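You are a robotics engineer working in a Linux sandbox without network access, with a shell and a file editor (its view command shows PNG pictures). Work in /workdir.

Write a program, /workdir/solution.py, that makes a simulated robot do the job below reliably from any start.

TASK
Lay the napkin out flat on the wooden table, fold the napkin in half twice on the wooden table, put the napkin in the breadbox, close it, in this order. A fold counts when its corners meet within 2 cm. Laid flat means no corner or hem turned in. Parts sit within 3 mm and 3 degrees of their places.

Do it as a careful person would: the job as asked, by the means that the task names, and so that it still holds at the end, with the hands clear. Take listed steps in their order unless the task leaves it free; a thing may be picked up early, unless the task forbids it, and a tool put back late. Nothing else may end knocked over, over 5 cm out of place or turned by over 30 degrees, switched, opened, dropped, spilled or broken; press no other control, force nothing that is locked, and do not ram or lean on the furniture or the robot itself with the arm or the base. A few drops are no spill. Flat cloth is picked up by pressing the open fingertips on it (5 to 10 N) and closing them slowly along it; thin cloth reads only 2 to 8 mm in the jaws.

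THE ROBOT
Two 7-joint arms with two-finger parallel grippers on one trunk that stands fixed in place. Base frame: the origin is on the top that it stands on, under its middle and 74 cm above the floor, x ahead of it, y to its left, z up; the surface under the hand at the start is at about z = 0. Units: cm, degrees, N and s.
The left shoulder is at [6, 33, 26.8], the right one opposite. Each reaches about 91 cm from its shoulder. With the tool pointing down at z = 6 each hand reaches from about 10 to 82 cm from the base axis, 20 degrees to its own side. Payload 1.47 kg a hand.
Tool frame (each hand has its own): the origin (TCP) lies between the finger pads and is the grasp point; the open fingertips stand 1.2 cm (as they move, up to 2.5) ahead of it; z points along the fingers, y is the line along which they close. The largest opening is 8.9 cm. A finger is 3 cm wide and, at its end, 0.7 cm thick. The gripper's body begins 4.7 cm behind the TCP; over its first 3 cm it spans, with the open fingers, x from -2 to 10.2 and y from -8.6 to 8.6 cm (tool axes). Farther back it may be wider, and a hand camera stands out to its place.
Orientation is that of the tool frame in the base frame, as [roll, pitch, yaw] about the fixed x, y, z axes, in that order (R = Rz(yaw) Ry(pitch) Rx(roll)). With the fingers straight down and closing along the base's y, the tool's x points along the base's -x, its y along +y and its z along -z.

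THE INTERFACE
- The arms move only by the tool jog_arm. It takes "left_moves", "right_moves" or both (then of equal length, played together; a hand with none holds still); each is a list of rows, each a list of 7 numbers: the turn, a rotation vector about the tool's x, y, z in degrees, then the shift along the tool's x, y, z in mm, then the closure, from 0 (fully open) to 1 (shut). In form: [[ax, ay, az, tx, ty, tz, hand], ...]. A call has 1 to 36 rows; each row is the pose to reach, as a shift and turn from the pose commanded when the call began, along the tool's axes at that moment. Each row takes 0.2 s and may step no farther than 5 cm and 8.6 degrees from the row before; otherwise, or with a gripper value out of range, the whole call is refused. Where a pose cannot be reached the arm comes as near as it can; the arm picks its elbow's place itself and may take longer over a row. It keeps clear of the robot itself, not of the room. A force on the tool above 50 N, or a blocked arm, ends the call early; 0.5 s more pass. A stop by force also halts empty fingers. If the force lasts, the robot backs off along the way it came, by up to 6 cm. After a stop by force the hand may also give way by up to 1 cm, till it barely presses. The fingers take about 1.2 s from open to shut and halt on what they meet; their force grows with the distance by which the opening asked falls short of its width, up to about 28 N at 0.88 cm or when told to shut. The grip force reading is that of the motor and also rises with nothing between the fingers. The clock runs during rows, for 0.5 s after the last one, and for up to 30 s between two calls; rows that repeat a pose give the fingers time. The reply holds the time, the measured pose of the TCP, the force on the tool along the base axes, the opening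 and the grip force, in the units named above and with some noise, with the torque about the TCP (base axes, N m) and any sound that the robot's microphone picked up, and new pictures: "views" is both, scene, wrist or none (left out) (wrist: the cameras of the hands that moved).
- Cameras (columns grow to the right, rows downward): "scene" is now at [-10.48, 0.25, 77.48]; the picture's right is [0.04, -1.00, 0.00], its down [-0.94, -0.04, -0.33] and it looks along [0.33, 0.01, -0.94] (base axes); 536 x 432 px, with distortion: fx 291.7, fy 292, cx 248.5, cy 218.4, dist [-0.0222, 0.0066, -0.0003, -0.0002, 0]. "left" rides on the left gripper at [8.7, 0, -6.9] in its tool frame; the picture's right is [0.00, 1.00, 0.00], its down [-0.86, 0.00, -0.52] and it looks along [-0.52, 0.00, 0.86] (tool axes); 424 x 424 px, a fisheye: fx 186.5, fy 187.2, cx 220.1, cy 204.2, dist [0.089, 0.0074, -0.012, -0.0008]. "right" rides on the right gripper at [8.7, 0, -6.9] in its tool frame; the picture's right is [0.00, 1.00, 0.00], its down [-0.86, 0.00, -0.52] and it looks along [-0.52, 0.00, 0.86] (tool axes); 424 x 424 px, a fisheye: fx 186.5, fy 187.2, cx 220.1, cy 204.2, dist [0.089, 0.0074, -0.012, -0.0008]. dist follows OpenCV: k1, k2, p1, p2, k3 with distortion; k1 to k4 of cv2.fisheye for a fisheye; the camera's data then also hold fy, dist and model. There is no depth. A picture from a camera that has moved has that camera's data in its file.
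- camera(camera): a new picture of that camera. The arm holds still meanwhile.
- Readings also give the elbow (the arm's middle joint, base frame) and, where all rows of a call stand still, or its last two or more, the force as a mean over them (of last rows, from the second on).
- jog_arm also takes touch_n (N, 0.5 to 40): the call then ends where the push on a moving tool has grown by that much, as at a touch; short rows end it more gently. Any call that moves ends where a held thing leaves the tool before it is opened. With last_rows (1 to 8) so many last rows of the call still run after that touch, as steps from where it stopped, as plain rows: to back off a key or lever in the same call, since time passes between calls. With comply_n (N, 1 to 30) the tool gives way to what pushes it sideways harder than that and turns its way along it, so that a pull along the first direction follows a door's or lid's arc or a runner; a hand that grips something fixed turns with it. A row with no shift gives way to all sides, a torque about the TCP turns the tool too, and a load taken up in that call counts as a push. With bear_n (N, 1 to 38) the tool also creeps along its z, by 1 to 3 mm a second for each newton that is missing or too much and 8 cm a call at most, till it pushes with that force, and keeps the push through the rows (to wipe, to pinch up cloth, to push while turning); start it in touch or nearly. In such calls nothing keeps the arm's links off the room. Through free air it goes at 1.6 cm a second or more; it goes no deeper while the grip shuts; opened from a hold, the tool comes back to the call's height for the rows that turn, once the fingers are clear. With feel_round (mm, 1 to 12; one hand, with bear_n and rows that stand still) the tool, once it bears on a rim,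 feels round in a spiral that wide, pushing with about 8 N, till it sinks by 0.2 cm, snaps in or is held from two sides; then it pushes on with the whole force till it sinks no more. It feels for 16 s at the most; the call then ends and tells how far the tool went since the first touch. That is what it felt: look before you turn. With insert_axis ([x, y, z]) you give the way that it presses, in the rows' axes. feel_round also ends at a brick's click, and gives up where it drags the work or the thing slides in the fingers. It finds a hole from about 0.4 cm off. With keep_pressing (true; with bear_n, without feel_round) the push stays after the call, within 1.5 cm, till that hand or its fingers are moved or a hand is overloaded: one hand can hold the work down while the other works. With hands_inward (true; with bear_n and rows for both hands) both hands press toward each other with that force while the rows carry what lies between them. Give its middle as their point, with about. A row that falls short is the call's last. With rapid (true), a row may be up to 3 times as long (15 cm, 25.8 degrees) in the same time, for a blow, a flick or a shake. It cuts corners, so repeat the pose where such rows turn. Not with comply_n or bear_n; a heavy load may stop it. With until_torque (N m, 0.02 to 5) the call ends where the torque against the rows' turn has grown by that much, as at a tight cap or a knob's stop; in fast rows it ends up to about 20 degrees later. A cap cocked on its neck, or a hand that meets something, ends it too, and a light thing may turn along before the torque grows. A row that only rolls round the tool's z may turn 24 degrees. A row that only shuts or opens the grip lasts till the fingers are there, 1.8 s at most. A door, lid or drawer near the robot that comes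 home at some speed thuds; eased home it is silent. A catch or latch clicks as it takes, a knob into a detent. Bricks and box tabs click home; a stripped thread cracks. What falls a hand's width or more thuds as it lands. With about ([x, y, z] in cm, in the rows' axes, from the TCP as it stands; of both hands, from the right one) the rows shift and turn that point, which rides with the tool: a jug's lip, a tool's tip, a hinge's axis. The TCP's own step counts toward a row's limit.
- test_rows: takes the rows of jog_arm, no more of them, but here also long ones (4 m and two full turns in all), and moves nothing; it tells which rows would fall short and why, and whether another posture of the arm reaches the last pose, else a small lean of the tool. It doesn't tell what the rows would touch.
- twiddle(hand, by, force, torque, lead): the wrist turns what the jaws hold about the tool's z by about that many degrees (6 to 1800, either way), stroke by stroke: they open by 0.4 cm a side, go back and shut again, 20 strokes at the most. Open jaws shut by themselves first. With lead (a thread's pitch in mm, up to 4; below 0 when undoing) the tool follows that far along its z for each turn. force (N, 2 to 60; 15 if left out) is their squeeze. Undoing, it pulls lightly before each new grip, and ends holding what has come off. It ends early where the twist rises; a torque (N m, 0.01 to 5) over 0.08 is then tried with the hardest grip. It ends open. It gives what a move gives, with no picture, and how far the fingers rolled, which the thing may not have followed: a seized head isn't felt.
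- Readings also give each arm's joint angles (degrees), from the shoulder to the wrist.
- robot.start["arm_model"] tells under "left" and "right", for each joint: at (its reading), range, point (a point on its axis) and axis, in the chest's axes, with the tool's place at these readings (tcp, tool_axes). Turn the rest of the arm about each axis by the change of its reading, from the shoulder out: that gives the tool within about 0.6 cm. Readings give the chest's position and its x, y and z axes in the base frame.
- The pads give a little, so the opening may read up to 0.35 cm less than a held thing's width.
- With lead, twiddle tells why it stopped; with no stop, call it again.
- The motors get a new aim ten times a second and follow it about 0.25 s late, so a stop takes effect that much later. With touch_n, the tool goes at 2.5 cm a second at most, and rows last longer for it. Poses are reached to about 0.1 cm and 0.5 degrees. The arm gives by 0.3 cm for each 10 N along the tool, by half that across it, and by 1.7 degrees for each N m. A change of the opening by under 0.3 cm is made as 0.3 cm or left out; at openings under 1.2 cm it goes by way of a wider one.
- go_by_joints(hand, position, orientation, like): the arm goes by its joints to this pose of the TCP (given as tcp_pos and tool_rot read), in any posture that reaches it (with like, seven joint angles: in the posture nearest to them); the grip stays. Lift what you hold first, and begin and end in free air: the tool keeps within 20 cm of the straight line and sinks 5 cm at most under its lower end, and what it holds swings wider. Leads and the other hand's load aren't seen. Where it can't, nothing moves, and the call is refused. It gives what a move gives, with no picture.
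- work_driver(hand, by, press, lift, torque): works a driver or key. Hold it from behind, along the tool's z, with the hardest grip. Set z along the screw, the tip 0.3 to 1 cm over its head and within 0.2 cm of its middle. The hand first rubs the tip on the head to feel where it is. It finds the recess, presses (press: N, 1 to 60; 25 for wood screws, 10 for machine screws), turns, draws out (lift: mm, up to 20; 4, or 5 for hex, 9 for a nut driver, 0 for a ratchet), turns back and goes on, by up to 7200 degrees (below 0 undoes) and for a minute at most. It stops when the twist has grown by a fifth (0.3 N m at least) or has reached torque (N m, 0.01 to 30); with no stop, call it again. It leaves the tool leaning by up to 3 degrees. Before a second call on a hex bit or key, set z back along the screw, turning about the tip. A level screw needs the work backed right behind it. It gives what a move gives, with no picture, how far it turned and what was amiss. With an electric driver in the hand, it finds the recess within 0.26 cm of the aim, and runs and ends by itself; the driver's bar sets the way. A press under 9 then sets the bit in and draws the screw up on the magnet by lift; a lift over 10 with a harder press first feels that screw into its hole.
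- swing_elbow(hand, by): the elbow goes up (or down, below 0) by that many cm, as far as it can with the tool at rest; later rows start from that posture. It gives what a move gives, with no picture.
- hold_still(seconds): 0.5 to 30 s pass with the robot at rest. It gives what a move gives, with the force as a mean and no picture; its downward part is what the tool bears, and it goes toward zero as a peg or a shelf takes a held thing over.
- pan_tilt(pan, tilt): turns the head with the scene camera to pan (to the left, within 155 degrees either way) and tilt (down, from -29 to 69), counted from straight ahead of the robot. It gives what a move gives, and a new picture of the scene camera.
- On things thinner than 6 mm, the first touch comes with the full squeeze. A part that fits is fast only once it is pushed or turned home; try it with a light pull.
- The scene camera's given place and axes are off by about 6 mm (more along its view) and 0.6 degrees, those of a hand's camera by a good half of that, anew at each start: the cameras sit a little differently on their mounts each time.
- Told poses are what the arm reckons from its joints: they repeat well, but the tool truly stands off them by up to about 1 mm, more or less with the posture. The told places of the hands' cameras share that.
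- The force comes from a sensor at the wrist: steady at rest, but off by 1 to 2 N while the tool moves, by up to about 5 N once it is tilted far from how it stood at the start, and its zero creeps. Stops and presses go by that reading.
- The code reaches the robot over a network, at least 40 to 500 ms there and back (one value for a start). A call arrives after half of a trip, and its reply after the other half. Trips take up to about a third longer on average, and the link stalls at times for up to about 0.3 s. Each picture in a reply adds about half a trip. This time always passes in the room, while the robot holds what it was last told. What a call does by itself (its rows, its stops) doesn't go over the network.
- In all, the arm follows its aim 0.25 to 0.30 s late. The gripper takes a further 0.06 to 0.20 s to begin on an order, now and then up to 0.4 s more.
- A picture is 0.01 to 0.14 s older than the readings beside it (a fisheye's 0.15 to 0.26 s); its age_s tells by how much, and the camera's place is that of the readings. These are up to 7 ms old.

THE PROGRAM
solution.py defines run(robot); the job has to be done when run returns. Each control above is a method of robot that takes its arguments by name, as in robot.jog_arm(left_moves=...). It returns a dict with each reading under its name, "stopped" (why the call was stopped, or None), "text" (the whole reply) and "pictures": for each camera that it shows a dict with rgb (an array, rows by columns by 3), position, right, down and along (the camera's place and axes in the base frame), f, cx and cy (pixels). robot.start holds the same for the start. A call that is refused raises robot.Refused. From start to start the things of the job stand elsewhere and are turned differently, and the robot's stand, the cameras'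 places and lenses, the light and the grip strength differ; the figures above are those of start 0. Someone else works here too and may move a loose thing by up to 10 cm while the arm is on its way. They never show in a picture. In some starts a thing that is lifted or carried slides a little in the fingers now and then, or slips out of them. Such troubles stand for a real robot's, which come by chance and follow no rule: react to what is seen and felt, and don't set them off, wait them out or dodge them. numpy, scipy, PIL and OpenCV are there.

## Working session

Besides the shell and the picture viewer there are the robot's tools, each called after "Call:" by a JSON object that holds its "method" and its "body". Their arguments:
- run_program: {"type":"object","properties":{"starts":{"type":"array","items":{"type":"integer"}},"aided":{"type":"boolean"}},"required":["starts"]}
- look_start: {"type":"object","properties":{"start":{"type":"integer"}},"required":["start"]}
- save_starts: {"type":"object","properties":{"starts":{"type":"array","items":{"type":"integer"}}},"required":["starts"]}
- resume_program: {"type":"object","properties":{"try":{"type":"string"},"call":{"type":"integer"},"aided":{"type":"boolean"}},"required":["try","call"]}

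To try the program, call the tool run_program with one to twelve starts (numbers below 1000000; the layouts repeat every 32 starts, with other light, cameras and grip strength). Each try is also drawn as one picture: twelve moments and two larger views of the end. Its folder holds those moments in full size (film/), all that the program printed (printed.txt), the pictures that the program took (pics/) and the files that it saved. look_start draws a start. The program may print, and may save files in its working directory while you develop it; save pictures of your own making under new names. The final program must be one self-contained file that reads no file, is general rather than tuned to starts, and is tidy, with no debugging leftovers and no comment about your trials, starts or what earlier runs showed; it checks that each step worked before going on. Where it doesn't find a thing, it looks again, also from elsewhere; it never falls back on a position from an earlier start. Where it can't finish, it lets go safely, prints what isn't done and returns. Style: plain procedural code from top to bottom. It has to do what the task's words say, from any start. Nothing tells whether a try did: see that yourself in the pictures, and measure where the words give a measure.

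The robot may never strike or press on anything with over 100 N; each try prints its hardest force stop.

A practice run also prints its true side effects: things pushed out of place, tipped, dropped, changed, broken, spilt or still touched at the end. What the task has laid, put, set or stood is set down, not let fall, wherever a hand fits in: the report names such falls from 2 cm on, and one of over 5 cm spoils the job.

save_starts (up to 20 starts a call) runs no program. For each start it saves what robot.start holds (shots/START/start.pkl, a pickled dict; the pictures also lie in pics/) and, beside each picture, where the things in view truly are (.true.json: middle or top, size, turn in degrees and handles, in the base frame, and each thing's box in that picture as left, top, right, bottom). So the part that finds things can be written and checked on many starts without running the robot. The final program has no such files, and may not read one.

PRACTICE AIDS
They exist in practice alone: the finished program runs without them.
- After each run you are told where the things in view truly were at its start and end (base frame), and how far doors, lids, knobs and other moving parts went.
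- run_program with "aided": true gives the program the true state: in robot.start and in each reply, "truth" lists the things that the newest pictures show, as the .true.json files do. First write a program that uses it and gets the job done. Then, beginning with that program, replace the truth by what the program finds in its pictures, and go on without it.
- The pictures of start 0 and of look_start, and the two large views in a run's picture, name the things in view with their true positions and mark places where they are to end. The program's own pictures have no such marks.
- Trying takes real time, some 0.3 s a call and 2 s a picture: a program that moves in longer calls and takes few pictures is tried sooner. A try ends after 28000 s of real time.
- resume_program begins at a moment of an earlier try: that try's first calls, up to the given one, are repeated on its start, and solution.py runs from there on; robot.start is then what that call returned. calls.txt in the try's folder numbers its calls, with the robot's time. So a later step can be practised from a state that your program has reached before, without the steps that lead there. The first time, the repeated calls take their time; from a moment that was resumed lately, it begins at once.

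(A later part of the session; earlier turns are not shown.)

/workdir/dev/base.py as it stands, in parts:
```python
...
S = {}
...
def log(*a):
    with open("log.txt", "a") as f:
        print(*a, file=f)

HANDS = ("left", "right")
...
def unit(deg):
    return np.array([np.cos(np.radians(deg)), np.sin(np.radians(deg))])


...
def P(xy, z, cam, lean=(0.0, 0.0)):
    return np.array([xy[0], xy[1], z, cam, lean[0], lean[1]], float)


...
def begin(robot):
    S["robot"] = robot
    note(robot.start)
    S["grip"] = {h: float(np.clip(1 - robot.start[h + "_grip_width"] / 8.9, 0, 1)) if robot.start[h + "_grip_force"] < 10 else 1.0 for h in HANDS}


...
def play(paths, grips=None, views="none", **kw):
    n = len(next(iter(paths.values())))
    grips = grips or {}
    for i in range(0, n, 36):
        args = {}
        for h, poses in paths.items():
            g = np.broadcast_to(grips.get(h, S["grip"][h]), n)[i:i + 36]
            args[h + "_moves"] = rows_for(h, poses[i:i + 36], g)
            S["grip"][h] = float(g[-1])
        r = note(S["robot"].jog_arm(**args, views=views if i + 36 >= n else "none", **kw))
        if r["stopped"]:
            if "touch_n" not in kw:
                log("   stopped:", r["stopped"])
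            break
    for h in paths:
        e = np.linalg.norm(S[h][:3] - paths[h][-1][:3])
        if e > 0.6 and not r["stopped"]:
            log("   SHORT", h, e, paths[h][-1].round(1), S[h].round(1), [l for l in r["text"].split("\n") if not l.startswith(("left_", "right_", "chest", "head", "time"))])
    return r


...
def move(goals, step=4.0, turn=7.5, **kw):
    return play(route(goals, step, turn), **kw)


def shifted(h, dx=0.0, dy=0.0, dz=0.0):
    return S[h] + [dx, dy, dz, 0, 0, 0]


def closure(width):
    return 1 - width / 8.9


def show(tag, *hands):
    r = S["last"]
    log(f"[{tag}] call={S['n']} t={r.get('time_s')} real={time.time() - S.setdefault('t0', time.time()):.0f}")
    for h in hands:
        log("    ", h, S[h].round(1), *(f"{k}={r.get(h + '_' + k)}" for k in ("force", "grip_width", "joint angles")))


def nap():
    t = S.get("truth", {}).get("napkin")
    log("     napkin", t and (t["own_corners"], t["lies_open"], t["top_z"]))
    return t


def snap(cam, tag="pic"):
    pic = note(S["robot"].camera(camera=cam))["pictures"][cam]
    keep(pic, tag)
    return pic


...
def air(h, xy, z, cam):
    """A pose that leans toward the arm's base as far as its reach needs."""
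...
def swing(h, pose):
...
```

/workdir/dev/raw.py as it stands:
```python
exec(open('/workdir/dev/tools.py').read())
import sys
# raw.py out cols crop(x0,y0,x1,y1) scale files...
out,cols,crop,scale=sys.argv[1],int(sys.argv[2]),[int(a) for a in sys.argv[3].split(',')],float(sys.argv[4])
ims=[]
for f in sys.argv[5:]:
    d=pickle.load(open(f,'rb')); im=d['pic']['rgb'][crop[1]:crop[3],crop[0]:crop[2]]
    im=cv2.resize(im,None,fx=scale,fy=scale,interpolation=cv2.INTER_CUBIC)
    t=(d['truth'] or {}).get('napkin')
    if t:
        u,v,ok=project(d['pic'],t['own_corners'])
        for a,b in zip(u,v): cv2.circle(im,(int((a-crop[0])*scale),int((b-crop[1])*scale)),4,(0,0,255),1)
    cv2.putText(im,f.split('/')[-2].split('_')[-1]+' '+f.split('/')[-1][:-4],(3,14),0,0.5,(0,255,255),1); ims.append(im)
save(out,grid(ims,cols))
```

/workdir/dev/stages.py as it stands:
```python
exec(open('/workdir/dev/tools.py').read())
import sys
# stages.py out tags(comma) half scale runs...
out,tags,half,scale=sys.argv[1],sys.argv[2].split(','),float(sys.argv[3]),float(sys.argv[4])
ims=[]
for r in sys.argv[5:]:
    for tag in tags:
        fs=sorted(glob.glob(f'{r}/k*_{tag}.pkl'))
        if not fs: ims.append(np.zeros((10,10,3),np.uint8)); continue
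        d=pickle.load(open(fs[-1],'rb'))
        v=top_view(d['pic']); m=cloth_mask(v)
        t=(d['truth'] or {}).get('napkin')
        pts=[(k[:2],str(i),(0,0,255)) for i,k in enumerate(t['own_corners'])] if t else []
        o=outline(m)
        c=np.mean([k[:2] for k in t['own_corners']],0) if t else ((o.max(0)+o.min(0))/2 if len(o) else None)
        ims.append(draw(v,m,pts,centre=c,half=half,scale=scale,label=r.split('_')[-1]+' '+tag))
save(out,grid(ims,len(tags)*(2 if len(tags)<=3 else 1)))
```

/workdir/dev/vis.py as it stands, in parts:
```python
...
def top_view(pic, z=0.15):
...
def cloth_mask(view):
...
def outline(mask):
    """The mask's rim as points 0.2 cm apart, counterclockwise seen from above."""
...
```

View /tmp/a.png

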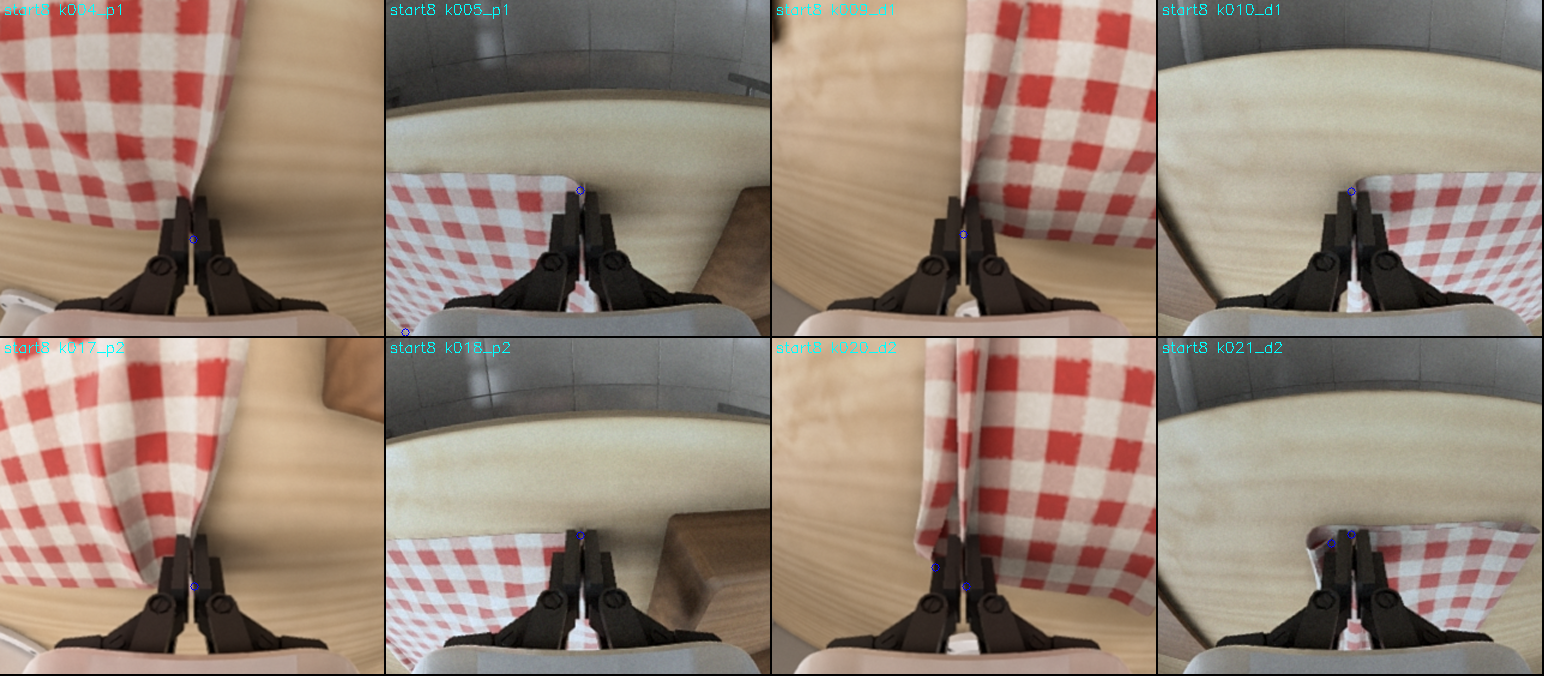

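View /tmp/b.png

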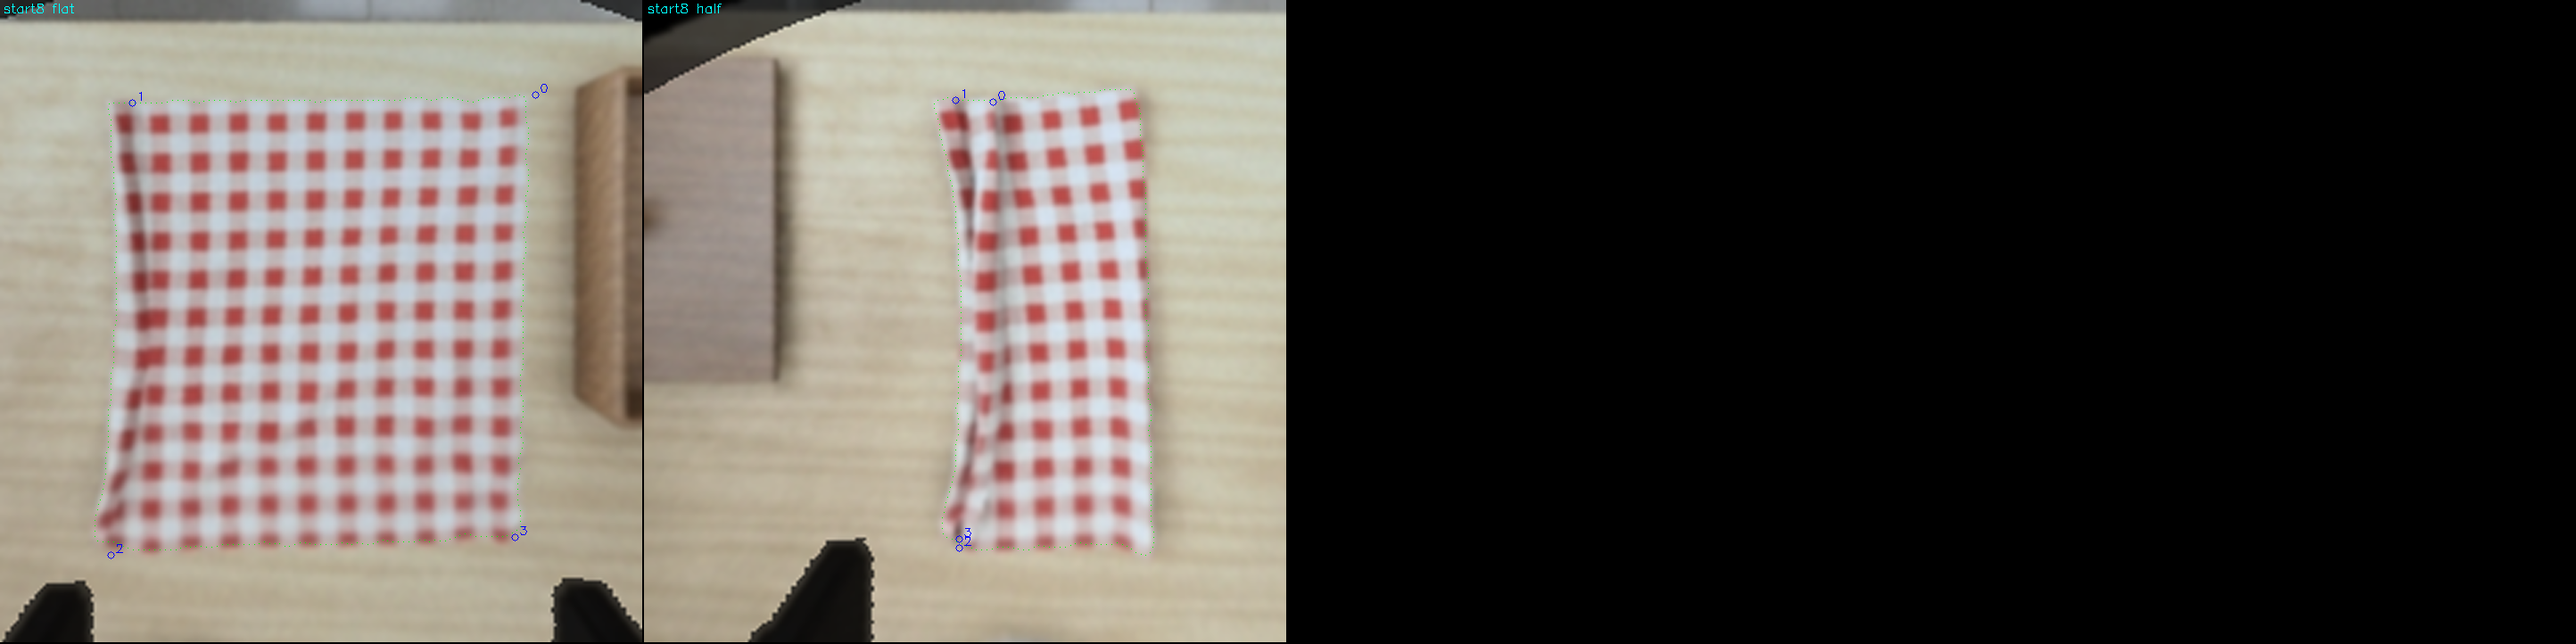

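```bash
cd /workdir; cat > dev/e6.py <<'E'
def corners():
    return np.array(S["truth"]["napkin"]["own_corners"])[:, :2]


def at(q, z):
    return np.r_[q[:2], z, q[3:]]


def pinch(poses, width=4.0, seq=(0,)):
    move({h: [at(q, 9), at(q, 3.1)] for h, q in poses.items()}, grips={h: closure(width) for h in poses})
    show("above")
    g = [closure(w) for w in [width] * 4 + list(seq)]
    play({h: [S[h] + [0, 0, 0, 0.3 * (i % 2), 0, 0] for i in range(len(g))] for h in poses}, grips={h: g for h in poses}, bear_n=7)
    show("pinch", *poses)


def let_go(ds, width=3.0, sweep=0.0):
    play({h: [S[h]] for h in ds}, grips={h: closure(width) for h in ds})
    move({h: [S[h] + np.r_[d * sweep, 0.8, 0, 0, 0], S[h] + np.r_[d * sweep, 9, 0, 0, 0]] for h, d in ds.items()}, step=2.5)


def look(tag, xy, z=24):
    move({"left": [P(xy, z, 0)] * 2, "right": P([30, -8], 18, -45)}, grips={"left": 0})
    snap("left", tag); show(tag, *HANDS); nap()


def relay(tag, yb, insets, seq, turn=1, sweep=0.0, width=3.0):
    k = corners()
    k = k[np.argsort(k[:, 1])[:2]]
    a, b = k[np.argsort(k[:, 0])]
    pinch({"right": P(a + unit(45) * insets[0], 3, -45), "left": P(b + unit(135) * insets[1], 3, 45)}, seq=seq)
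    snap("right", tag + "p"); snap("left", tag + "p"); nap()
    gap = np.linalg.norm(S["left"][:2] - S["right"][:2]) - 1.5
    xr = 22
    xl = xr + gap
    c = lambda t: 45 - 90 * t * turn
    move({"right": [air("right", [xr + 1, yb + 14], 18, -c(0.3)), air("right", [xr, yb + 6], 36, -c(0.5)), air("right", [xr, yb + 1], 35, -c(0.5))],
          "left": [air("left", [xl + 1, yb + 14], 18, c(0.3)), air("left", [xl, yb + 6], 36, c(0.5)), air("left", [xl, yb + 1], 35, c(0.5))]})
    show("hang", *HANDS)
    move({"right": [P([xr, yb + 12], 23, -c(0.7), (0, -10)), P([xr, yb + 29], 7, -c(1), (0, -10)), P([xr, yb + 34.5], 3.2, -c(1), (0, -10))],
          "left": [air("left", [xl, yb + 12], 23, c(0.7)), air("left", [xl, yb + 29], 7, c(1)), P([xl, yb + 34.5], 3.0, c(1))]}, step=2.5)
    snap("right", tag + "d"); snap("left", tag + "d"); show("down", *HANDS); nap()
    let_go({"right": unit(135), "left": unit(45)}, width, sweep)
    look(tag + "flat", [37, yb + 20], 27)


def run(robot):
    begin(robot)
    show("begin", *HANDS); nap()
    yb = 3
    swing("right", P([26, 5], 14, -45))
    relay("A", yb, (1.7, 1.7), (3, 2, 1, 0, 0), 1, 0, 4)
    relay("B", yb, (0.8, 0.8), (0,), 1, 0, 4)
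    relay("C", yb, (1.3, 1.3), (3.4, 2.8, 2.2, 1.6, 1, 0, 0, 0), 1, 2, 3)
E
cat dev/base.py dev/vis.py dev/e6.py > solution.py; sed -i 's/if e > 0.6 and not r\["stopped"\]:/if e > 0.6 and not r["stopped"] and "bear_n" not in kw:/' dev/base.py solution.py
```

```text
(no output)
```

Call:
{"method": "resume_program", "body": {"try": "006_start8", "call": 40, "aided": true}}

```text
start 8: the program ran to its end; ended at 199 s after 37 calls; force stops 0; side effects: none; picture: runs/010_start8/film.png
truly, at the start (base frame, cm): napkin middle [15.6, 60.9, 1.7], its own corners [[13.1, 63.4, 0.1], [19.9, 69.5, 0.8], [25.3, 55.9, 0.1], [6.4, 52.1, 0.1]], 29% lying open; wooden table top [20.3, 21.0, 0.0], turned -90.0 degrees; breadbox inside top [43.3, -9.0, 0.6], turned 90.0 degrees; breadbox lid middle [44.3, 63.0, 2.1], turned 90.0 degrees; breadbox middle [43.3, -9.0, 2.5], turned 90.0 degrees
truly, at the end (base frame, cm): napkin middle [38.2, 25.9, 0.3], its own corners [[54.8, 16.3, 0.1], [45.6, 34.1, 0.2], [20.9, 39.3, 1.5], [25.3, 8.3, 0.1]], 84% lying open; wooden table top [20.3, 21.0, 0.0], turned -90.0 degrees; breadbox inside top [43.3, -9.0, 0.6], turned 90.0 degrees; breadbox lid middle [44.3, 63.0, 2.1], turned 90.0 degrees; breadbox middle [43.3, -9.0, 2.5], turned 90.0 degrees
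```

```bash
cd /workdir; cut -c1-150 runs/010_start8/log.txt; python3 dev/raw.py /tmp/a.png 4 100,110,340,340 1.5 runs/010_start8/k*_?[pd].pkl;  python3 dev/stages.py /tmp/b.png Aflat,Bflat,Cflat,x 22 2.2 runs/010_start8
```

```text
[begin] call=0 t=126.4 real=-0
     left [38.  22.9 27.9  0.  -0.   0.1] force=[-0.3, 0.0, -0.1] grip_width=3.0 joint angles=[0.5, -28.8, 14.0, 134.7, 7.0, 73.5, 10.8]
     right [ 30.1 -11.   24.8  90.1   0.1   0.1] force=[-0.1, 0.3, 0.0] grip_width=3.0 joint angles=[-70.8, 51.7, 129.8, 137.9, -37.3, 83.1, -12.2]
     napkin ([[59.0, 42.4, 0.5], [55.5, 11.7, 1.6], [22.1, 12.7, 0.1], [26.5, 43.2, 0.1]], 0.9, 1.6)
[above] call=2 t=133.0 real=9
[pinch] call=3 t=136.3 real=21
     right [ 23.9  14.1   2.6 -45.3  -0.2  -0.6] force=[5.6, 1.0, 6.0] grip_width=0.2 joint angles=[68.1, 24.5, 1.1, 121.6, -0.7, 33.2, 114.9]
     left [54.2 13.   2.6 45.2  0.4 -0.4] force=[-4.9, 1.5, 6.6] grip_width=0.24 joint angles=[4.8, 29.1, 18.4, 115.6, -14.9, 38.1, 78.1]
     napkin ([[58.8, 43.0, 0.4], [53.8, 12.7, 2.0], [23.9, 14.0, 0.2], [26.5, 43.2, 0.1]], 0.92, 2.0)
[hang] call=6 t=140.3 real=42
     left [50.6  4.  34.7 -0.  -0.3  0.1] force=[-0.2, 0.2, -0.2] grip_width=0.24 joint angles=[4.9, 12.5, 32.8, 84.1, -6.9, 85.1, 37.7]
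     right [21.7  4.1 34.6  0.3  0.5  0.5] force=[0.1, 0.4, -0.1] grip_width=0.2 joint angles=[59.8, -14.1, 6.2, 112.1, 1.8, 82.6, 65.3]
[down] call=9 t=145.1 real=71
     left [ 51.   37.5   3.  -44.9  -0.1   0.2] force=[-0.5, 0.0, -0.1] grip_width=0.24 joint angles=[-20.4, 17.5, 14.1, 132.5, -7.7, 30.6, -45.2]
     right [22.  37.5  3.2 45.  -0.4 -9.8] force=[0.4, 0.2, 0.2] grip_width=0.2 joint angles=[72.2, 58.2, 7.6, 64.3, -5.8, 48.3, 34.1]
     napkin ([[52.5, 6.0, 0.1], [50.6, 38.0, 2.4], [22.2, 38.0, 0.8], [20.1, 8.7, 0.5]], 0.93, 2.4)
[Aflat] call=13 t=153.2 real=88
     left [37.  22.9 27.  -0.  -0.2  0.1] force=[-0.1, 0.2, -0.4] grip_width=8.88 joint angles=[0.7, -30.9, 14.2, 137.7, 7.7, 72.4, 10.6]
     right [ 30.   -8.   17.9 -44.7   0.3  -0.1] force=[-0.1, 0.2, 0.0] grip_width=4.0 joint angles=[54.8, -20.6, -8.5, 145.8, -3.3, 54.8, 93.4]
     napkin ([[52.5, 6.0, 0.1], [52.2, 39.7, 0.1], [20.6, 39.3, 1.4], [20.1, 8.7, 0.6]], 0.96, 1.4)
[above] call=14 t=156.3 real=92
[pinch] call=15 t=158.6 real=100
     right [ 21.2   9.6   2.6 -45.5  -0.8  -0.8] force=[5.9, 0.4, 7.0] grip_width=0.2 joint angles=[64.7, 17.3, 5.5, 133.5, -4.3, 28.4, 119.1]
     left [51.7  6.5  2.6 45.1  0.6 -0.4] force=[-9.4, 2.9, 12.1] grip_width=0.16 joint angles=[9.0, 30.8, 22.1, 113.7, -17.9, 39.4, 87.4]
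     napkin ([[51.7, 6.5, 0.0], [52.5, 38.0, 0.1], [21.2, 38.3, 1.5], [21.2, 9.5, 1.5]], 0.94, 2.1)
[hang] call=18 t=162.7 real=122
     left [51.1  4.3 34.5 -0.  -0.3  0.5] force=[-0.1, -0.1, -0.4] grip_width=0.16 joint angles=[2.1, 13.2, 35.5, 84.0, -7.5, 84.7, 37.6]
     right [22.   4.1 34.6  0.3  0.9  0.9] force=[-0.1, 0.3, -0.1] grip_width=0.2 joint angles=[55.0, -13.6, 9.9, 111.4, 2.7, 83.2, 64.0]
[down] call=21 t=167.8 real=152
     left [ 51.2  37.7   3.2 -44.8   0.   -0.1] force=[0.0, -0.2, 0.1] grip_width=0.16 joint angles=[-19.9, 17.6, 13.6, 131.9, -8.2, 31.2, -44.6]
     right [ 22.2  37.7   3.3  45.   -0.2 -10.1] force=[-0.2, -0.1, 0.1] grip_width=0.2 joint angles=[70.2, 58.5, 10.6, 63.9, -8.9, 48.4, 35.3]
     napkin ([[51.1, 37.7, 0.6], [49.3, 10.8, 0.1], [18.1, 7.0, 0.1], [22.3, 37.8, 2.1]], 0.93, 2.4)
[Bflat] call=25 t=175.7 real=163
     left [37.  23.  27.  -0.2 -0.1  0. ] force=[0.0, 0.3, -0.1] grip_width=8.88 joint angles=[-1.8, -31.3, 16.1, 137.6, 8.7, 72.8, 9.3]
     right [ 29.9  -8.   18.  -45.1  -0.2  -0.1] force=[-0.1, 0.3, 0.4] grip_width=4.0 joint angles=[51.1, -21.0, -4.6, 146.0, -2.1, 54.7, 93.2]
     napkin ([[50.2, 37.9, 1.2], [49.3, 10.8, 0.1], [18.1, 7.0, 0.1], [20.5, 39.6, 1.1]], 0.94, 1.6)
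[above] call=26 t=178.6 real=166
[pinch] call=27 t=181.8 real=174
     right [ 19.1   8.2   2.6 -45.1  -0.1  -0.1] force=[1.3, -0.8, 9.0] grip_width=0.24 joint angles=[61.2, 15.1, 10.6, 137.0, -5.9, 28.2, 121.8]
     left [48.5 11.6  2.7 45.3  0.1  0.1] force=[-0.9, 0.0, 7.4] grip_width=0.28 joint angles=[0.7, 23.1, 25.4, 126.9, -17.6, 33.3, 84.5]
     napkin ([[50.2, 37.0, 1.6], [48.0, 11.5, 0.0], [19.2, 8.0, 0.4], [20.4, 37.9, 1.1]], 0.91, 1.6)
[hang] call=30 t=185.6 real=189
     left [50.   4.  34.6  0.2  0.1 -0.1] force=[-0.5, -0.3, -0.4] grip_width=0.2 joint angles=[0.3, 12.4, 38.5, 85.0, -7.7, 85.4, 39.0]
     right [22.   3.9 34.5  0.3  0.2  0.1] force=[0.2, 0.3, 0.5] grip_width=0.2 joint angles=[51.1, -15.1, 13.1, 112.9, 3.6, 82.1, 62.9]
[down] call=33 t=190.3 real=213
     left [ 50.1  37.6   3.  -45.    0.    0.3] force=[-0.4, 0.4, -0.2] grip_width=0.2 joint angles=[-23.6, 16.6, 17.0, 134.4, -9.0, 30.1, -44.5]
     right [21.9 37.5  3.1 45.  -0.  -9.6] force=[-0.2, 0.4, 0.5] grip_width=0.2 joint angles=[68.9, 58.8, 13.2, 64.0, -11.6, 49.1, 36.8]
     napkin ([[54.8, 16.3, 0.1], [45.7, 34.3, 0.1], [22.1, 37.9, 1.0], [25.3, 8.3, 0.1]], 0.83, 3.3)
   stopped: stopped in row 5 (left hand): the arm was blocked (arm near the other arm); the commanded pose is now the measured one
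[Cflat] call=37 t=198.3 real=228
     left [36.8 23.  26.8 -0.  -0.  -0.1] force=[0.2, 0.1, -0.1] grip_width=8.88 joint angles=[9.8, -30.3, 6.8, 138.2, 3.5, 71.9, 14.6]
     right [ 29.9  -8.2  17.9 -45.1  -0.1   0.4] force=[0.1, 0.5, 0.6] grip_width=3.0 joint angles=[46.4, -20.7, -0.1, 145.9, -0.5, 55.0, 91.7]
     napkin ([[54.8, 16.3, 0.1], [45.6, 34.1, 0.2], [20.9, 39.3, 1.5], [25.3, 8.3, 0.1]], 0.84, 3.3)
```

View /tmp/a.png

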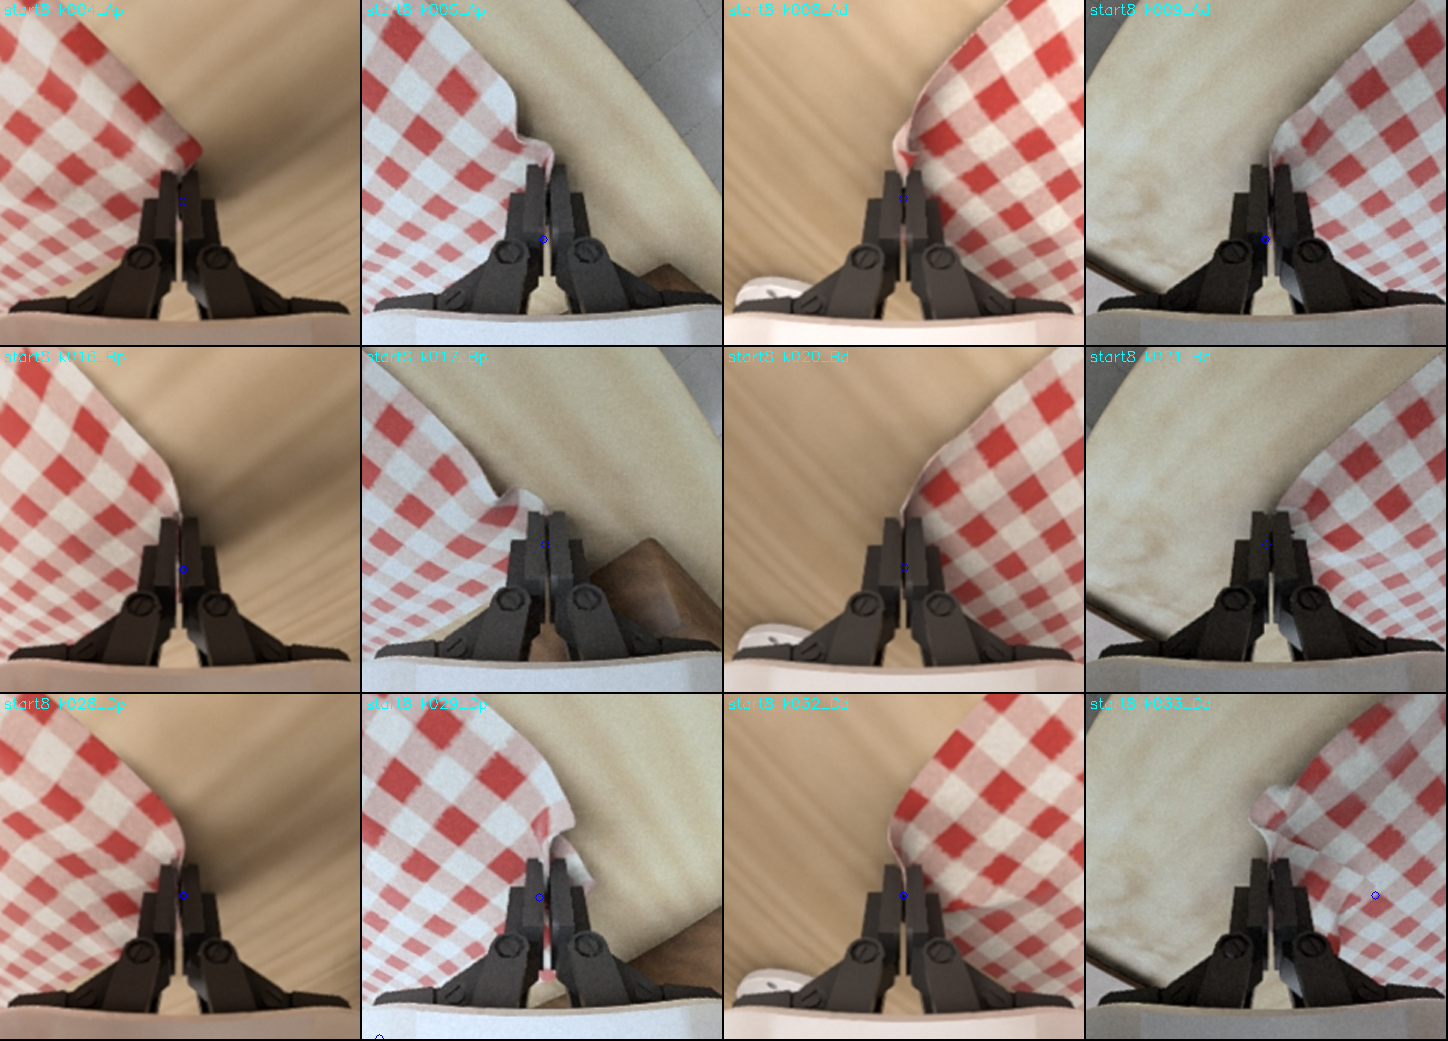

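View /tmp/b.png

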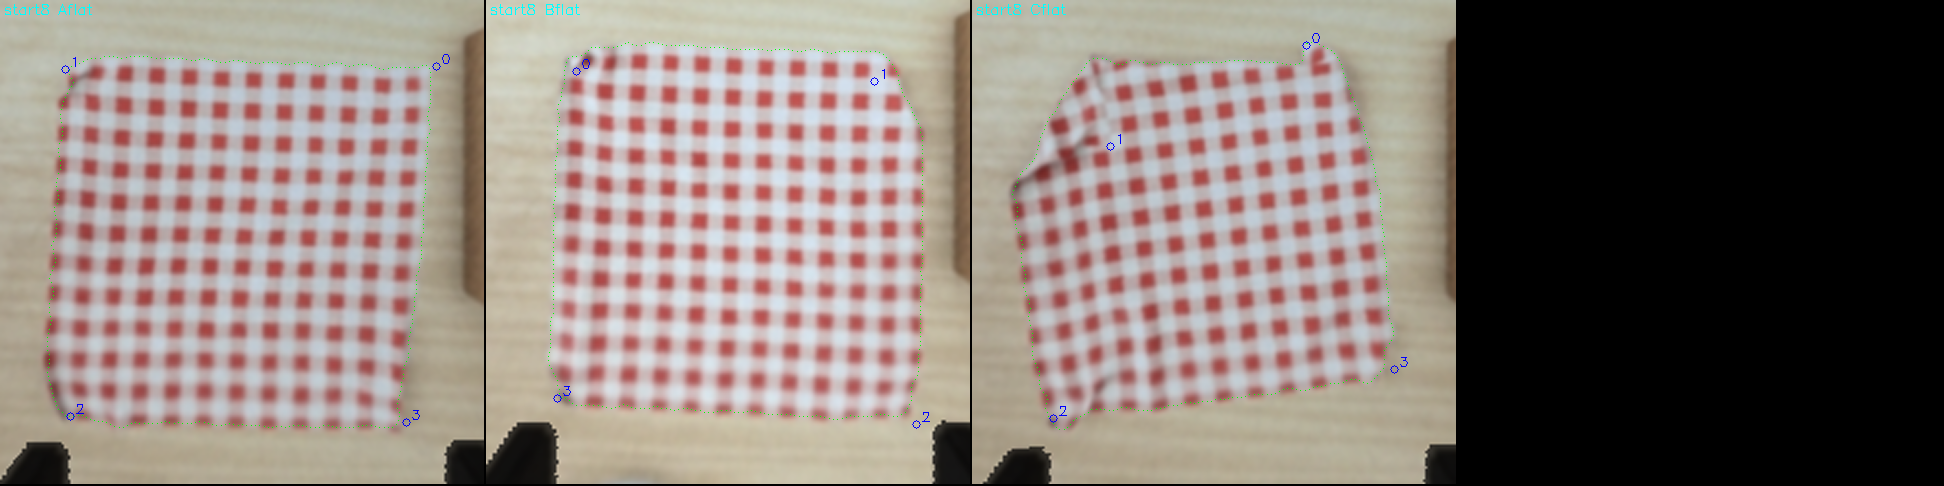

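```bash
cd /workdir; cat > dev/e7.py <<'E'
def corners():
    return np.array(S["truth"]["napkin"]["own_corners"])[:, :2]


def at(q, z):
    return np.r_[q[:2], z, q[3:]]


def pinch(poses, outs, width=4.6):
    """poses: where the inner finger presses; outs: bearing to the outer finger."""
    mid = {h: q + np.r_[unit(outs[h]) * width / 2, 0, 0, 0, 0] for h, q in poses.items()}
    move({h: [at(q, 9), at(q, 3.2)] for h, q in mid.items()}, grips={h: closure(width) for h in poses})
    ws = [width] * 4 + list(np.linspace(width, 0, 7)[1:]) + [0]
    play({h: [S[h] + np.r_[-unit(outs[h]) * (width - w) * 0.42, 0, 0.3 * (i % 2), 0, 0] for i, w in enumerate(ws)] for h in poses}, grips={h: [closure(w) for w in ws] for h in poses}, bear_n=7)
    show("pinch", *poses)


def let_go(width=4.0):
    play({h: [S[h]] for h in HANDS}, grips={h: closure(width) for h in HANDS})
    move({h: shifted(h, dz=8) for h in HANDS}, step=2.5)


def look(tag, xy, z=24):
    move({"left": [shifted("left", dx=max(0, 32 - S["left"][0]), dz=3), P(xy, z, 0), P(xy, z, 0)], "right": [P([30, 5], 16, 0), P([30, -8], 18, -45)]}, grips={"left": 0})
    v = top_view(snap("left", tag), 0.4); show(tag, *HANDS); nap()
    o = outline(cloth_mask(v))
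    b = cv2.boxPoints(cv2.minAreaRect(o.astype(np.float32)))
    log("   rect", b.round(1).tolist())
    return {d: b[np.argmax(b @ unit(d))] for d in (45, 135, -135, -45)}


def relay(tag, yb):
    k = corners()
    k = k[np.argsort(k[:, 1])[:2]]
    a, b = k[np.argsort(k[:, 0])]
    pinch({"right": P(a + unit(45) * 3.6, 3, -45), "left": P(b + unit(135) * 3.6, 3, 45)}, {"right": -135, "left": -45})
    snap("right", tag + "p"); snap("left", tag + "p"); nap()
    gap = np.linalg.norm(S["left"][:2] - S["right"][:2]) - 0.3
    xr = 22.5
    xl = xr + gap
    c = lambda t: 45 - 90 * t
    move({"right": [air("right", [xr + 1, yb + 14], 18, -c(0.3)), air("right", [xr, yb + 8], 39, -c(0.5)), air("right", [xr, yb - 3], 41, -c(0.5)),
                    P([xr, yb + 4], 34, -c(0.55), (0, -5)), P([xr, yb + 16], 21, -c(0.7), (0, -10)), P([xr, yb + 30], 7, -c(1), (0, -10)), P([xr, yb + 35.5], 3.2, -c(1), (0, -10))],
          "left": [air("left", [xl + 1, yb + 14], 18, c(0.3)), air("left", [xl, yb + 8], 39, c(0.5)), air("left", [xl, yb - 3], 41, c(0.5)),
                   air("left", [xl, yb + 4], 34, c(0.55)), air("left", [xl, yb + 16], 21, c(0.7)), air("left", [xl, yb + 30], 7, c(1)), P([xl, yb + 35.5], 3.0, c(1))]}, step=3)
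    snap("right", tag + "d"); snap("left", tag + "d"); show("down", *HANDS); nap()
    let_go()
    return look(tag + "flat", [37, yb + 20], 27)


def arc(tag, end, height):
    start = {h: S[h] for h in HANDS}
    way = lambda pts: {h: [start[h] + (end[h] - start[h]) * t + [0, 0, z, 0, 0, 0] for t, z in pts] for h in HANDS}
    move(way(((0.08, 4), (0.4, height), (0.6, height), (0.75, 7), (0.75, 7))), step=2.5)
    snap("right", tag + "m"); snap("left", tag + "m"); show("mid", *HANDS); nap()
    move(way(((0.94, 2), (1, 0), (1, 0))), step=2.5)
    snap("right", tag + "d"); snap("left", tag + "d"); show("down", *HANDS); nap()
    let_go()


def run(robot):
    begin(robot)
    yb, xe = 3, 59.3
    swing("right", P([26, 5], 14, -45))
    r = relay("A", yb)
    pinch({"right": P(r[-135] + unit(45) * 3.6, 3, -45), "left": P(r[-45] + unit(135) * 3.6, 3, 45)}, {"right": -135, "left": -45})
    snap("right", "Bp"); snap("left", "Bp"); nap()
    arc("B", {"right": P(r[135] + unit(-45) * 3, 3.3, 45, (0, -10)), "left": P(r[45] + unit(-135) * 3, 3.1, -45)}, 11)
    r = look("Bflat", [37, yb + 26], 22)
    swing("right", P(r[-45] + [-4, -4], 12, -112))
    move({"left": P(r[45] + [-3, 0], 14, 135)})
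    pinch({"right": P(r[-45] + unit(135) * 4, 3, -112), "left": P(r[45] + unit(-135) * 4, 3, 135)}, {"right": -22, "left": 45}, 5.2)
    snap("right", "Cp"); snap("left", "Cp"); nap()
    arc("C", {"right": P(r[-135] + unit(45) * 3, 3.5, -45), "left": P(r[135] + unit(-45) * 3, 3.7, 45, (20, 0))}, 11)
    r = look("Cflat", [34, yb + 27], 20)
    swing("right", P(r[-45] + [-4, -4], 12, -90))
    move({"left": P(r[45] + [-3, 0], 14, 90)})
    pinch({"right": P(r[-45] + [-4, 2.5], 3, -90), "left": P(r[45] + [-4, -2.5], 3, 90)}, {"right": 0, "left": 0}, 5.2)
    snap("right", "Dp"); snap("left", "Dp"); nap()
    gap = np.linalg.norm(S["left"][:2] - S["right"][:2])
    way = [(S["left"][0] - 6, (S["left"][1] + S["right"][1]) / 2, 20), (33, yb + 10, 26), (xe - 25, yb - 12, 26), (xe - 25, yb - 12, 26), (xe - 24, yb - 12, 17), (xe - 14, yb - 12, 7), (xe - 11, yb - 12, 4.2)]
    move({"right": [P([x, y - gap / 2], z, -90) for x, y, z in way], "left": [P([x, y + gap / 2], z, 90) for x, y, z in way]}, step=2.5)
    snap("right", "Dd"); snap("left", "Dd"); show("down", *HANDS); nap()
    let_go(3)
    move({"left": [P([xe - 18, yb - 6], 22, 0)] * 2, "right": P([30, -35], 18, -45)}, grips={"left": 0})
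    snap("left", "Dflat"); nap()
E
cat dev/base.py dev/vis.py dev/e7.py > solution.py
```

```text
(no output)
```

Call:
{"method": "resume_program", "body": {"try": "006_start8", "call": 40, "aided": true}}

```text
start 8: the program ran to its end; ended at 232 s after 57 calls; force stops 0; side effects: none; picture: runs/011_start8/film.png
truly, at the start (base frame, cm): napkin middle [15.6, 60.9, 1.7], its own corners [[13.1, 63.4, 0.1], [19.9, 69.5, 0.8], [25.3, 55.9, 0.1], [6.4, 52.1, 0.1]], 29% lying open; wooden table top [20.3, 21.0, 0.0], turned -90.0 degrees; breadbox inside top [43.3, -9.0, 0.6], turned 90.0 degrees; breadbox lid middle [44.3, 63.0, 2.1], turned 90.0 degrees; breadbox middle [43.3, -9.0, 2.5], turned 90.0 degrees
truly, at the end (base frame, cm): napkin middle [37.2, 34.1, 0.2], its own corners [[52.2, 39.8, 1.7], [53.8, 41.7, 0.1], [20.8, 42.1, 1.0], [21.7, 41.5, 1.5]], 49% lying open; wooden table top [20.3, 21.0, 0.0], turned -90.0 degrees; breadbox inside top [43.3, -9.0, 0.6], turned 90.0 degrees; breadbox lid middle [44.3, 63.0, 2.1], turned 90.0 degrees; breadbox middle [43.3, -9.0, 2.5], turned 90.0 degrees
```

```bash
cd /workdir; cut -c1-170 runs/011_start8/log.txt; python3 dev/raw.py /tmp/a.png 6 60,60,380,340 0.85 runs/011_start8/k*_?[pmd].pkl;  python3 dev/stages.py /tmp/b.png Aflat,Bflat,Cflat,Dflat 20 2.2 runs/011_start8
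```

```text
[pinch] call=3 t=136.0 real=-0
     right [ 24.4  15.1   2.6 -44.6   0.   -0.3] force=[-1.3, -1.3, 7.1] grip_width=0.2 joint angles=[67.5, 26.3, 1.6, 118.4, -1.0, 35.1, 114.3]
     left [53.4 13.9  2.6 44.8 -0.5 -0.1] force=[0.2, -1.1, 6.2] grip_width=0.2 joint angles=[3.8, 27.1, 18.5, 119.2, -14.8, 35.4, 77.2]
     napkin ([[59.0, 43.2, 0.6], [53.0, 13.5, 2.0], [25.1, 14.3, 1.1], [26.5, 43.1, 0.1]], 0.9, 2.0)
[down] call=9 t=145.9 real=60
     left [ 51.2  38.5   3.  -44.9   0.1  -0.2] force=[-0.2, 0.0, 0.3] grip_width=0.24 joint angles=[-24.0, 18.2, 16.6, 131.7, -10.3, 31.2, -44.2]
     right [ 22.5  38.5   3.2  45.3   0.1 -10.2] force=[0.1, 0.1, 0.2] grip_width=0.2 joint angles=[71.6, 60.9, 8.7, 59.3, -6.3, 50.4, 33.6]
     napkin ([[53.0, 6.8, 0.2], [50.6, 39.0, 2.4], [23.4, 39.7, 2.0], [19.9, 9.6, 1.0]], 0.95, 2.5)
[Aflat] call=13 t=154.4 real=80
     left [37.  23.1 27.  -0.1  0.1 -0.1] force=[-0.2, 0.3, -0.2] grip_width=8.88 joint angles=[-1.9, -31.1, 16.1, 137.5, 8.6, 73.0, 9.3]
     right [ 30.   -8.   18.  -44.9  -0.1  -0.1] force=[-0.2, 0.2, -0.1] grip_width=4.0 joint angles=[50.1, -20.8, -3.8, 145.9, -1.6, 54.7, 92.4]
     napkin ([[53.0, 6.8, 0.2], [52.7, 40.7, 0.1], [20.9, 41.9, 1.3], [19.9, 9.6, 1.0]], 0.97, 1.4)
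   rect [[18.899999618530273, 8.600000381469727], [53.0, 7.300000190734863], [54.29999923706055, 41.20000076293945], [20.200000762939453, 42.5]]
[pinch] call=15 t=160.3 real=91
     right [ 21.2  11.1   2.6 -45.    0.1  -0.4] force=[-1.5, -1.6, 8.4] grip_width=0.28 joint angles=[60.3, 19.8, 10.3, 129.6, -6.4, 30.8, 120.5]
     left [50.9  9.4  2.6 45.2 -0.4  0.4] force=[-0.6, -0.8, 6.9] grip_width=0.16 joint angles=[4.2, 27.4, 23.7, 120.0, -18.2, 35.5, 85.5]
     napkin ([[50.6, 9.1, 0.0], [52.9, 40.3, 0.1], [21.3, 41.6, 1.2], [21.2, 11.0, 1.1]], 0.95, 1.4)
[mid] call=20 t=164.6 real=117
     left [ 51.7  31.8   9.6 -22.6   0.3  -0.1] force=[-0.3, 0.1, -0.4] grip_width=0.16 joint angles=[-24.7, 10.2, 26.6, 129.4, -7.0, 41.9, -15.9]
     right [22.1 32.9  9.6 22.4 -0.1 -7.5] force=[0.1, 0.2, -0.1] grip_width=0.2 joint angles=[61.1, 45.4, 20.9, 77.8, -16.2, 52.3, 62.0]
     napkin ([[51.2, 32.0, 7.0], [52.9, 40.3, 0.1], [21.3, 41.6, 1.2], [22.2, 33.1, 8.0]], 0.52, 8.3)
[down] call=23 t=167.2 real=134
     left [ 52.2  39.    3.1 -44.8  -0.    0.1] force=[-0.3, 0.2, 0.4] grip_width=0.16 joint angles=[-26.6, 19.8, 18.7, 129.4, -11.5, 32.2, -44.0]
     right [22.4 40.3  3.2 45.   0.3 -9.9] force=[0.2, 0.2, 0.0] grip_width=0.2 joint angles=[67.4, 69.3, 22.1, 46.0, -21.0, 58.0, 38.8]
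     napkin ([[51.7, 39.4, 0.5], [53.2, 41.7, 0.1], [21.0, 41.9, 1.1], [22.4, 40.5, 1.7]], 0.48, 1.8)
   stopped: stopped in row 4 (left hand): the arm was blocked (arm near the other arm); the commanded pose is now the measured one
[Bflat] call=27 t=175.8 real=156
     left [36.8 29.  21.7 -0.2  0.4 -0. ] force=[0.1, 0.3, 0.0] grip_width=8.84 joint angles=[-8.9, -31.9, 14.5, 146.9, 8.4, 64.7, -0.4]
     right [ 29.9  -8.1  17.9 -44.9  -0.1   0.1] force=[0.0, 0.4, 0.2] grip_width=4.0 joint angles=[31.5, -21.5, 14.1, 146.0, 6.1, 55.1, 86.0]
     napkin ([[52.2, 39.8, 1.7], [53.8, 41.7, 0.1], [20.8, 42.2, 1.0], [21.7, 41.5, 1.5]], 0.49, 1.7)
   rect [[20.399999618530273, 26.100000381469727], [54.29999923706055, 24.600000381469727], [55.099998474121094, 41.29999923706055], [21.100000381469727, 42.7999992370605
   SHORT right 8.916275866587833 [  53.9   26.4    3.2 -112.     0.     0. ] [  51.5   22.7   10.9 -112.    -0.1    0. ] ['right hand out of reach, approached as far as t
   SHORT left 8.455247314431308 [ 54.1  40.3   3.2 135.    0.    0. ] [ 53.   40.8  11.6 135.2  -0.2   0.1] ['right hand out of reach, approached as far as the arm can: r
[pinch] call=31 t=188.2 real=171
     right [  49.5   23.5    9.4 -111.8   -0.    -0.1] force=[0.0, 0.4, 0.3] grip_width=0.0 joint angles=[52.6, 63.7, -0.6, 40.6, 0.6, 75.6, 164.0]
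     left [ 51.5  39.2  10.  135.3  -0.1   0.1] force=[0.1, 0.3, -0.2] grip_width=0.0 joint angles=[-28.6, 9.3, 20.9, 129.3, -4.8, 42.1, 130.9]
     napkin ([[52.2, 39.8, 1.7], [53.8, 41.7, 0.1], [20.8, 42.2, 1.0], [21.7, 41.5, 1.5]], 0.49, 1.7)
[mid] call=36 t=192.3 real=181
     left [30.3 40.4 12.3 67.5 15.  -0.3] force=[0.2, -0.1, 0.1] grip_width=0.0 joint angles=[-24.5, -22.2, 10.6, 155.2, -0.1, 61.0, 52.4]
     right [ 29.3  27.1  12.  -62.   -0.1   0. ] force=[-0.1, 0.3, 0.4] grip_width=0.0 joint angles=[62.7, 40.4, 8.7, 77.6, -6.5, 62.4, 134.4]
     napkin ([[52.2, 39.8, 1.7], [53.8, 41.7, 0.1], [20.8, 42.2, 1.0], [21.7, 41.5, 1.5]], 0.49, 1.7)
[down] call=39 t=195.2 real=194
     left [23.2 40.7  3.6 45.  19.8  0.2] force=[0.0, 0.0, -0.3] grip_width=0.0 joint angles=[-24.0, -15.7, 6.1, 168.7, -6.0, 46.0, 31.5]
     right [ 22.5  28.3   3.4 -44.8   0.   -0.1] force=[0.0, 0.3, 0.3] grip_width=0.0 joint angles=[66.2, 45.5, 11.5, 84.4, -10.5, 51.0, 125.8]
     napkin ([[52.2, 39.8, 1.7], [53.8, 41.7, 0.1], [20.8, 42.1, 1.0], [21.7, 41.5, 1.4]], 0.49, 1.7)
[Cflat] call=43 t=202.9 real=215
     left [34.1 30.  20.  -0.1  0.3  0.1] force=[-0.1, 0.3, -0.4] grip_width=8.88 joint angles=[-4.8, -37.1, 9.8, 153.7, 6.7, 63.5, -0.1]
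     right [ 30.   -7.9  18.  -45.1   0.    0. ] force=[0.0, 0.5, 0.3] grip_width=4.0 joint angles=[33.9, -21.0, 11.8, 145.6, 5.1, 55.1, 87.2]
     napkin ([[52.2, 39.8, 1.7], [53.8, 41.7, 0.1], [20.8, 42.1, 1.0], [21.7, 41.5, 1.5]], 0.49, 1.7)
   rect [[20.399999618530273, 26.100000381469727], [54.5, 24.600000381469727], [55.20000076293945, 41.29999923706055], [21.100000381469727, 42.79999923706055]]
   SHORT right 9.039959496639652 [ 53.1  27.1   3.2 -90.    0.    0. ] [ 51.3  22.8  10.9 -90.   -0.1  -0. ] ['right hand out of reach, approached as far as the arm can: 
   SHORT left 8.485757960513267 [53.8 38.8  3.2 90.   0.   0. ] [53.  40.  11.6 90.2 -0.3  0.1] ['right hand out of reach, approached as far as the arm can: row 1 (row 1:
[pinch] call=47 t=214.3 real=236
     right [ 49.1  22.8   9.5 -90.    0.   -0.3] force=[-0.2, 0.4, 0.3] grip_width=0.0 joint angles=[52.1, 59.3, 0.3, 48.6, -0.1, 71.9, 142.3]
     left [50.8 40.1 10.  90.3 -0.2 -0.1] force=[-0.3, 0.2, -0.2] grip_width=0.0 joint angles=[-22.3, 8.0, 13.4, 130.6, -2.9, 41.5, 83.4]
     napkin ([[52.2, 39.8, 1.7], [53.8, 41.7, 0.1], [20.8, 42.1, 1.0], [21.7, 41.5, 1.5]], 0.49, 1.7)
[down] call=53 t=224.1 real=264
     left [48.3 -0.3  4.2 90.2  0.  -0.1] force=[-0.3, 0.2, -0.2] grip_width=0.0 joint angles=[-1.4, 37.3, 43.6, 110.3, -35.2, 46.7, 151.9]
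     right [ 48.3 -17.6   4.1 -90.    0.3   0.3] force=[0.1, 0.5, 0.5] grip_width=0.0 joint angles=[38.9, 16.1, -18.5, 132.4, 9.0, 33.0, 103.4]
     napkin ([[52.2, 39.8, 1.7], [53.8, 41.7, 0.1], [20.8, 42.1, 1.0], [21.7, 41.5, 1.5]], 0.49, 1.7)
     napkin ([[52.2, 39.8, 1.7], [53.8, 41.7, 0.1], [20.8, 42.1, 1.0], [21.7, 41.5, 1.5]], 0.49, 1.7)
```

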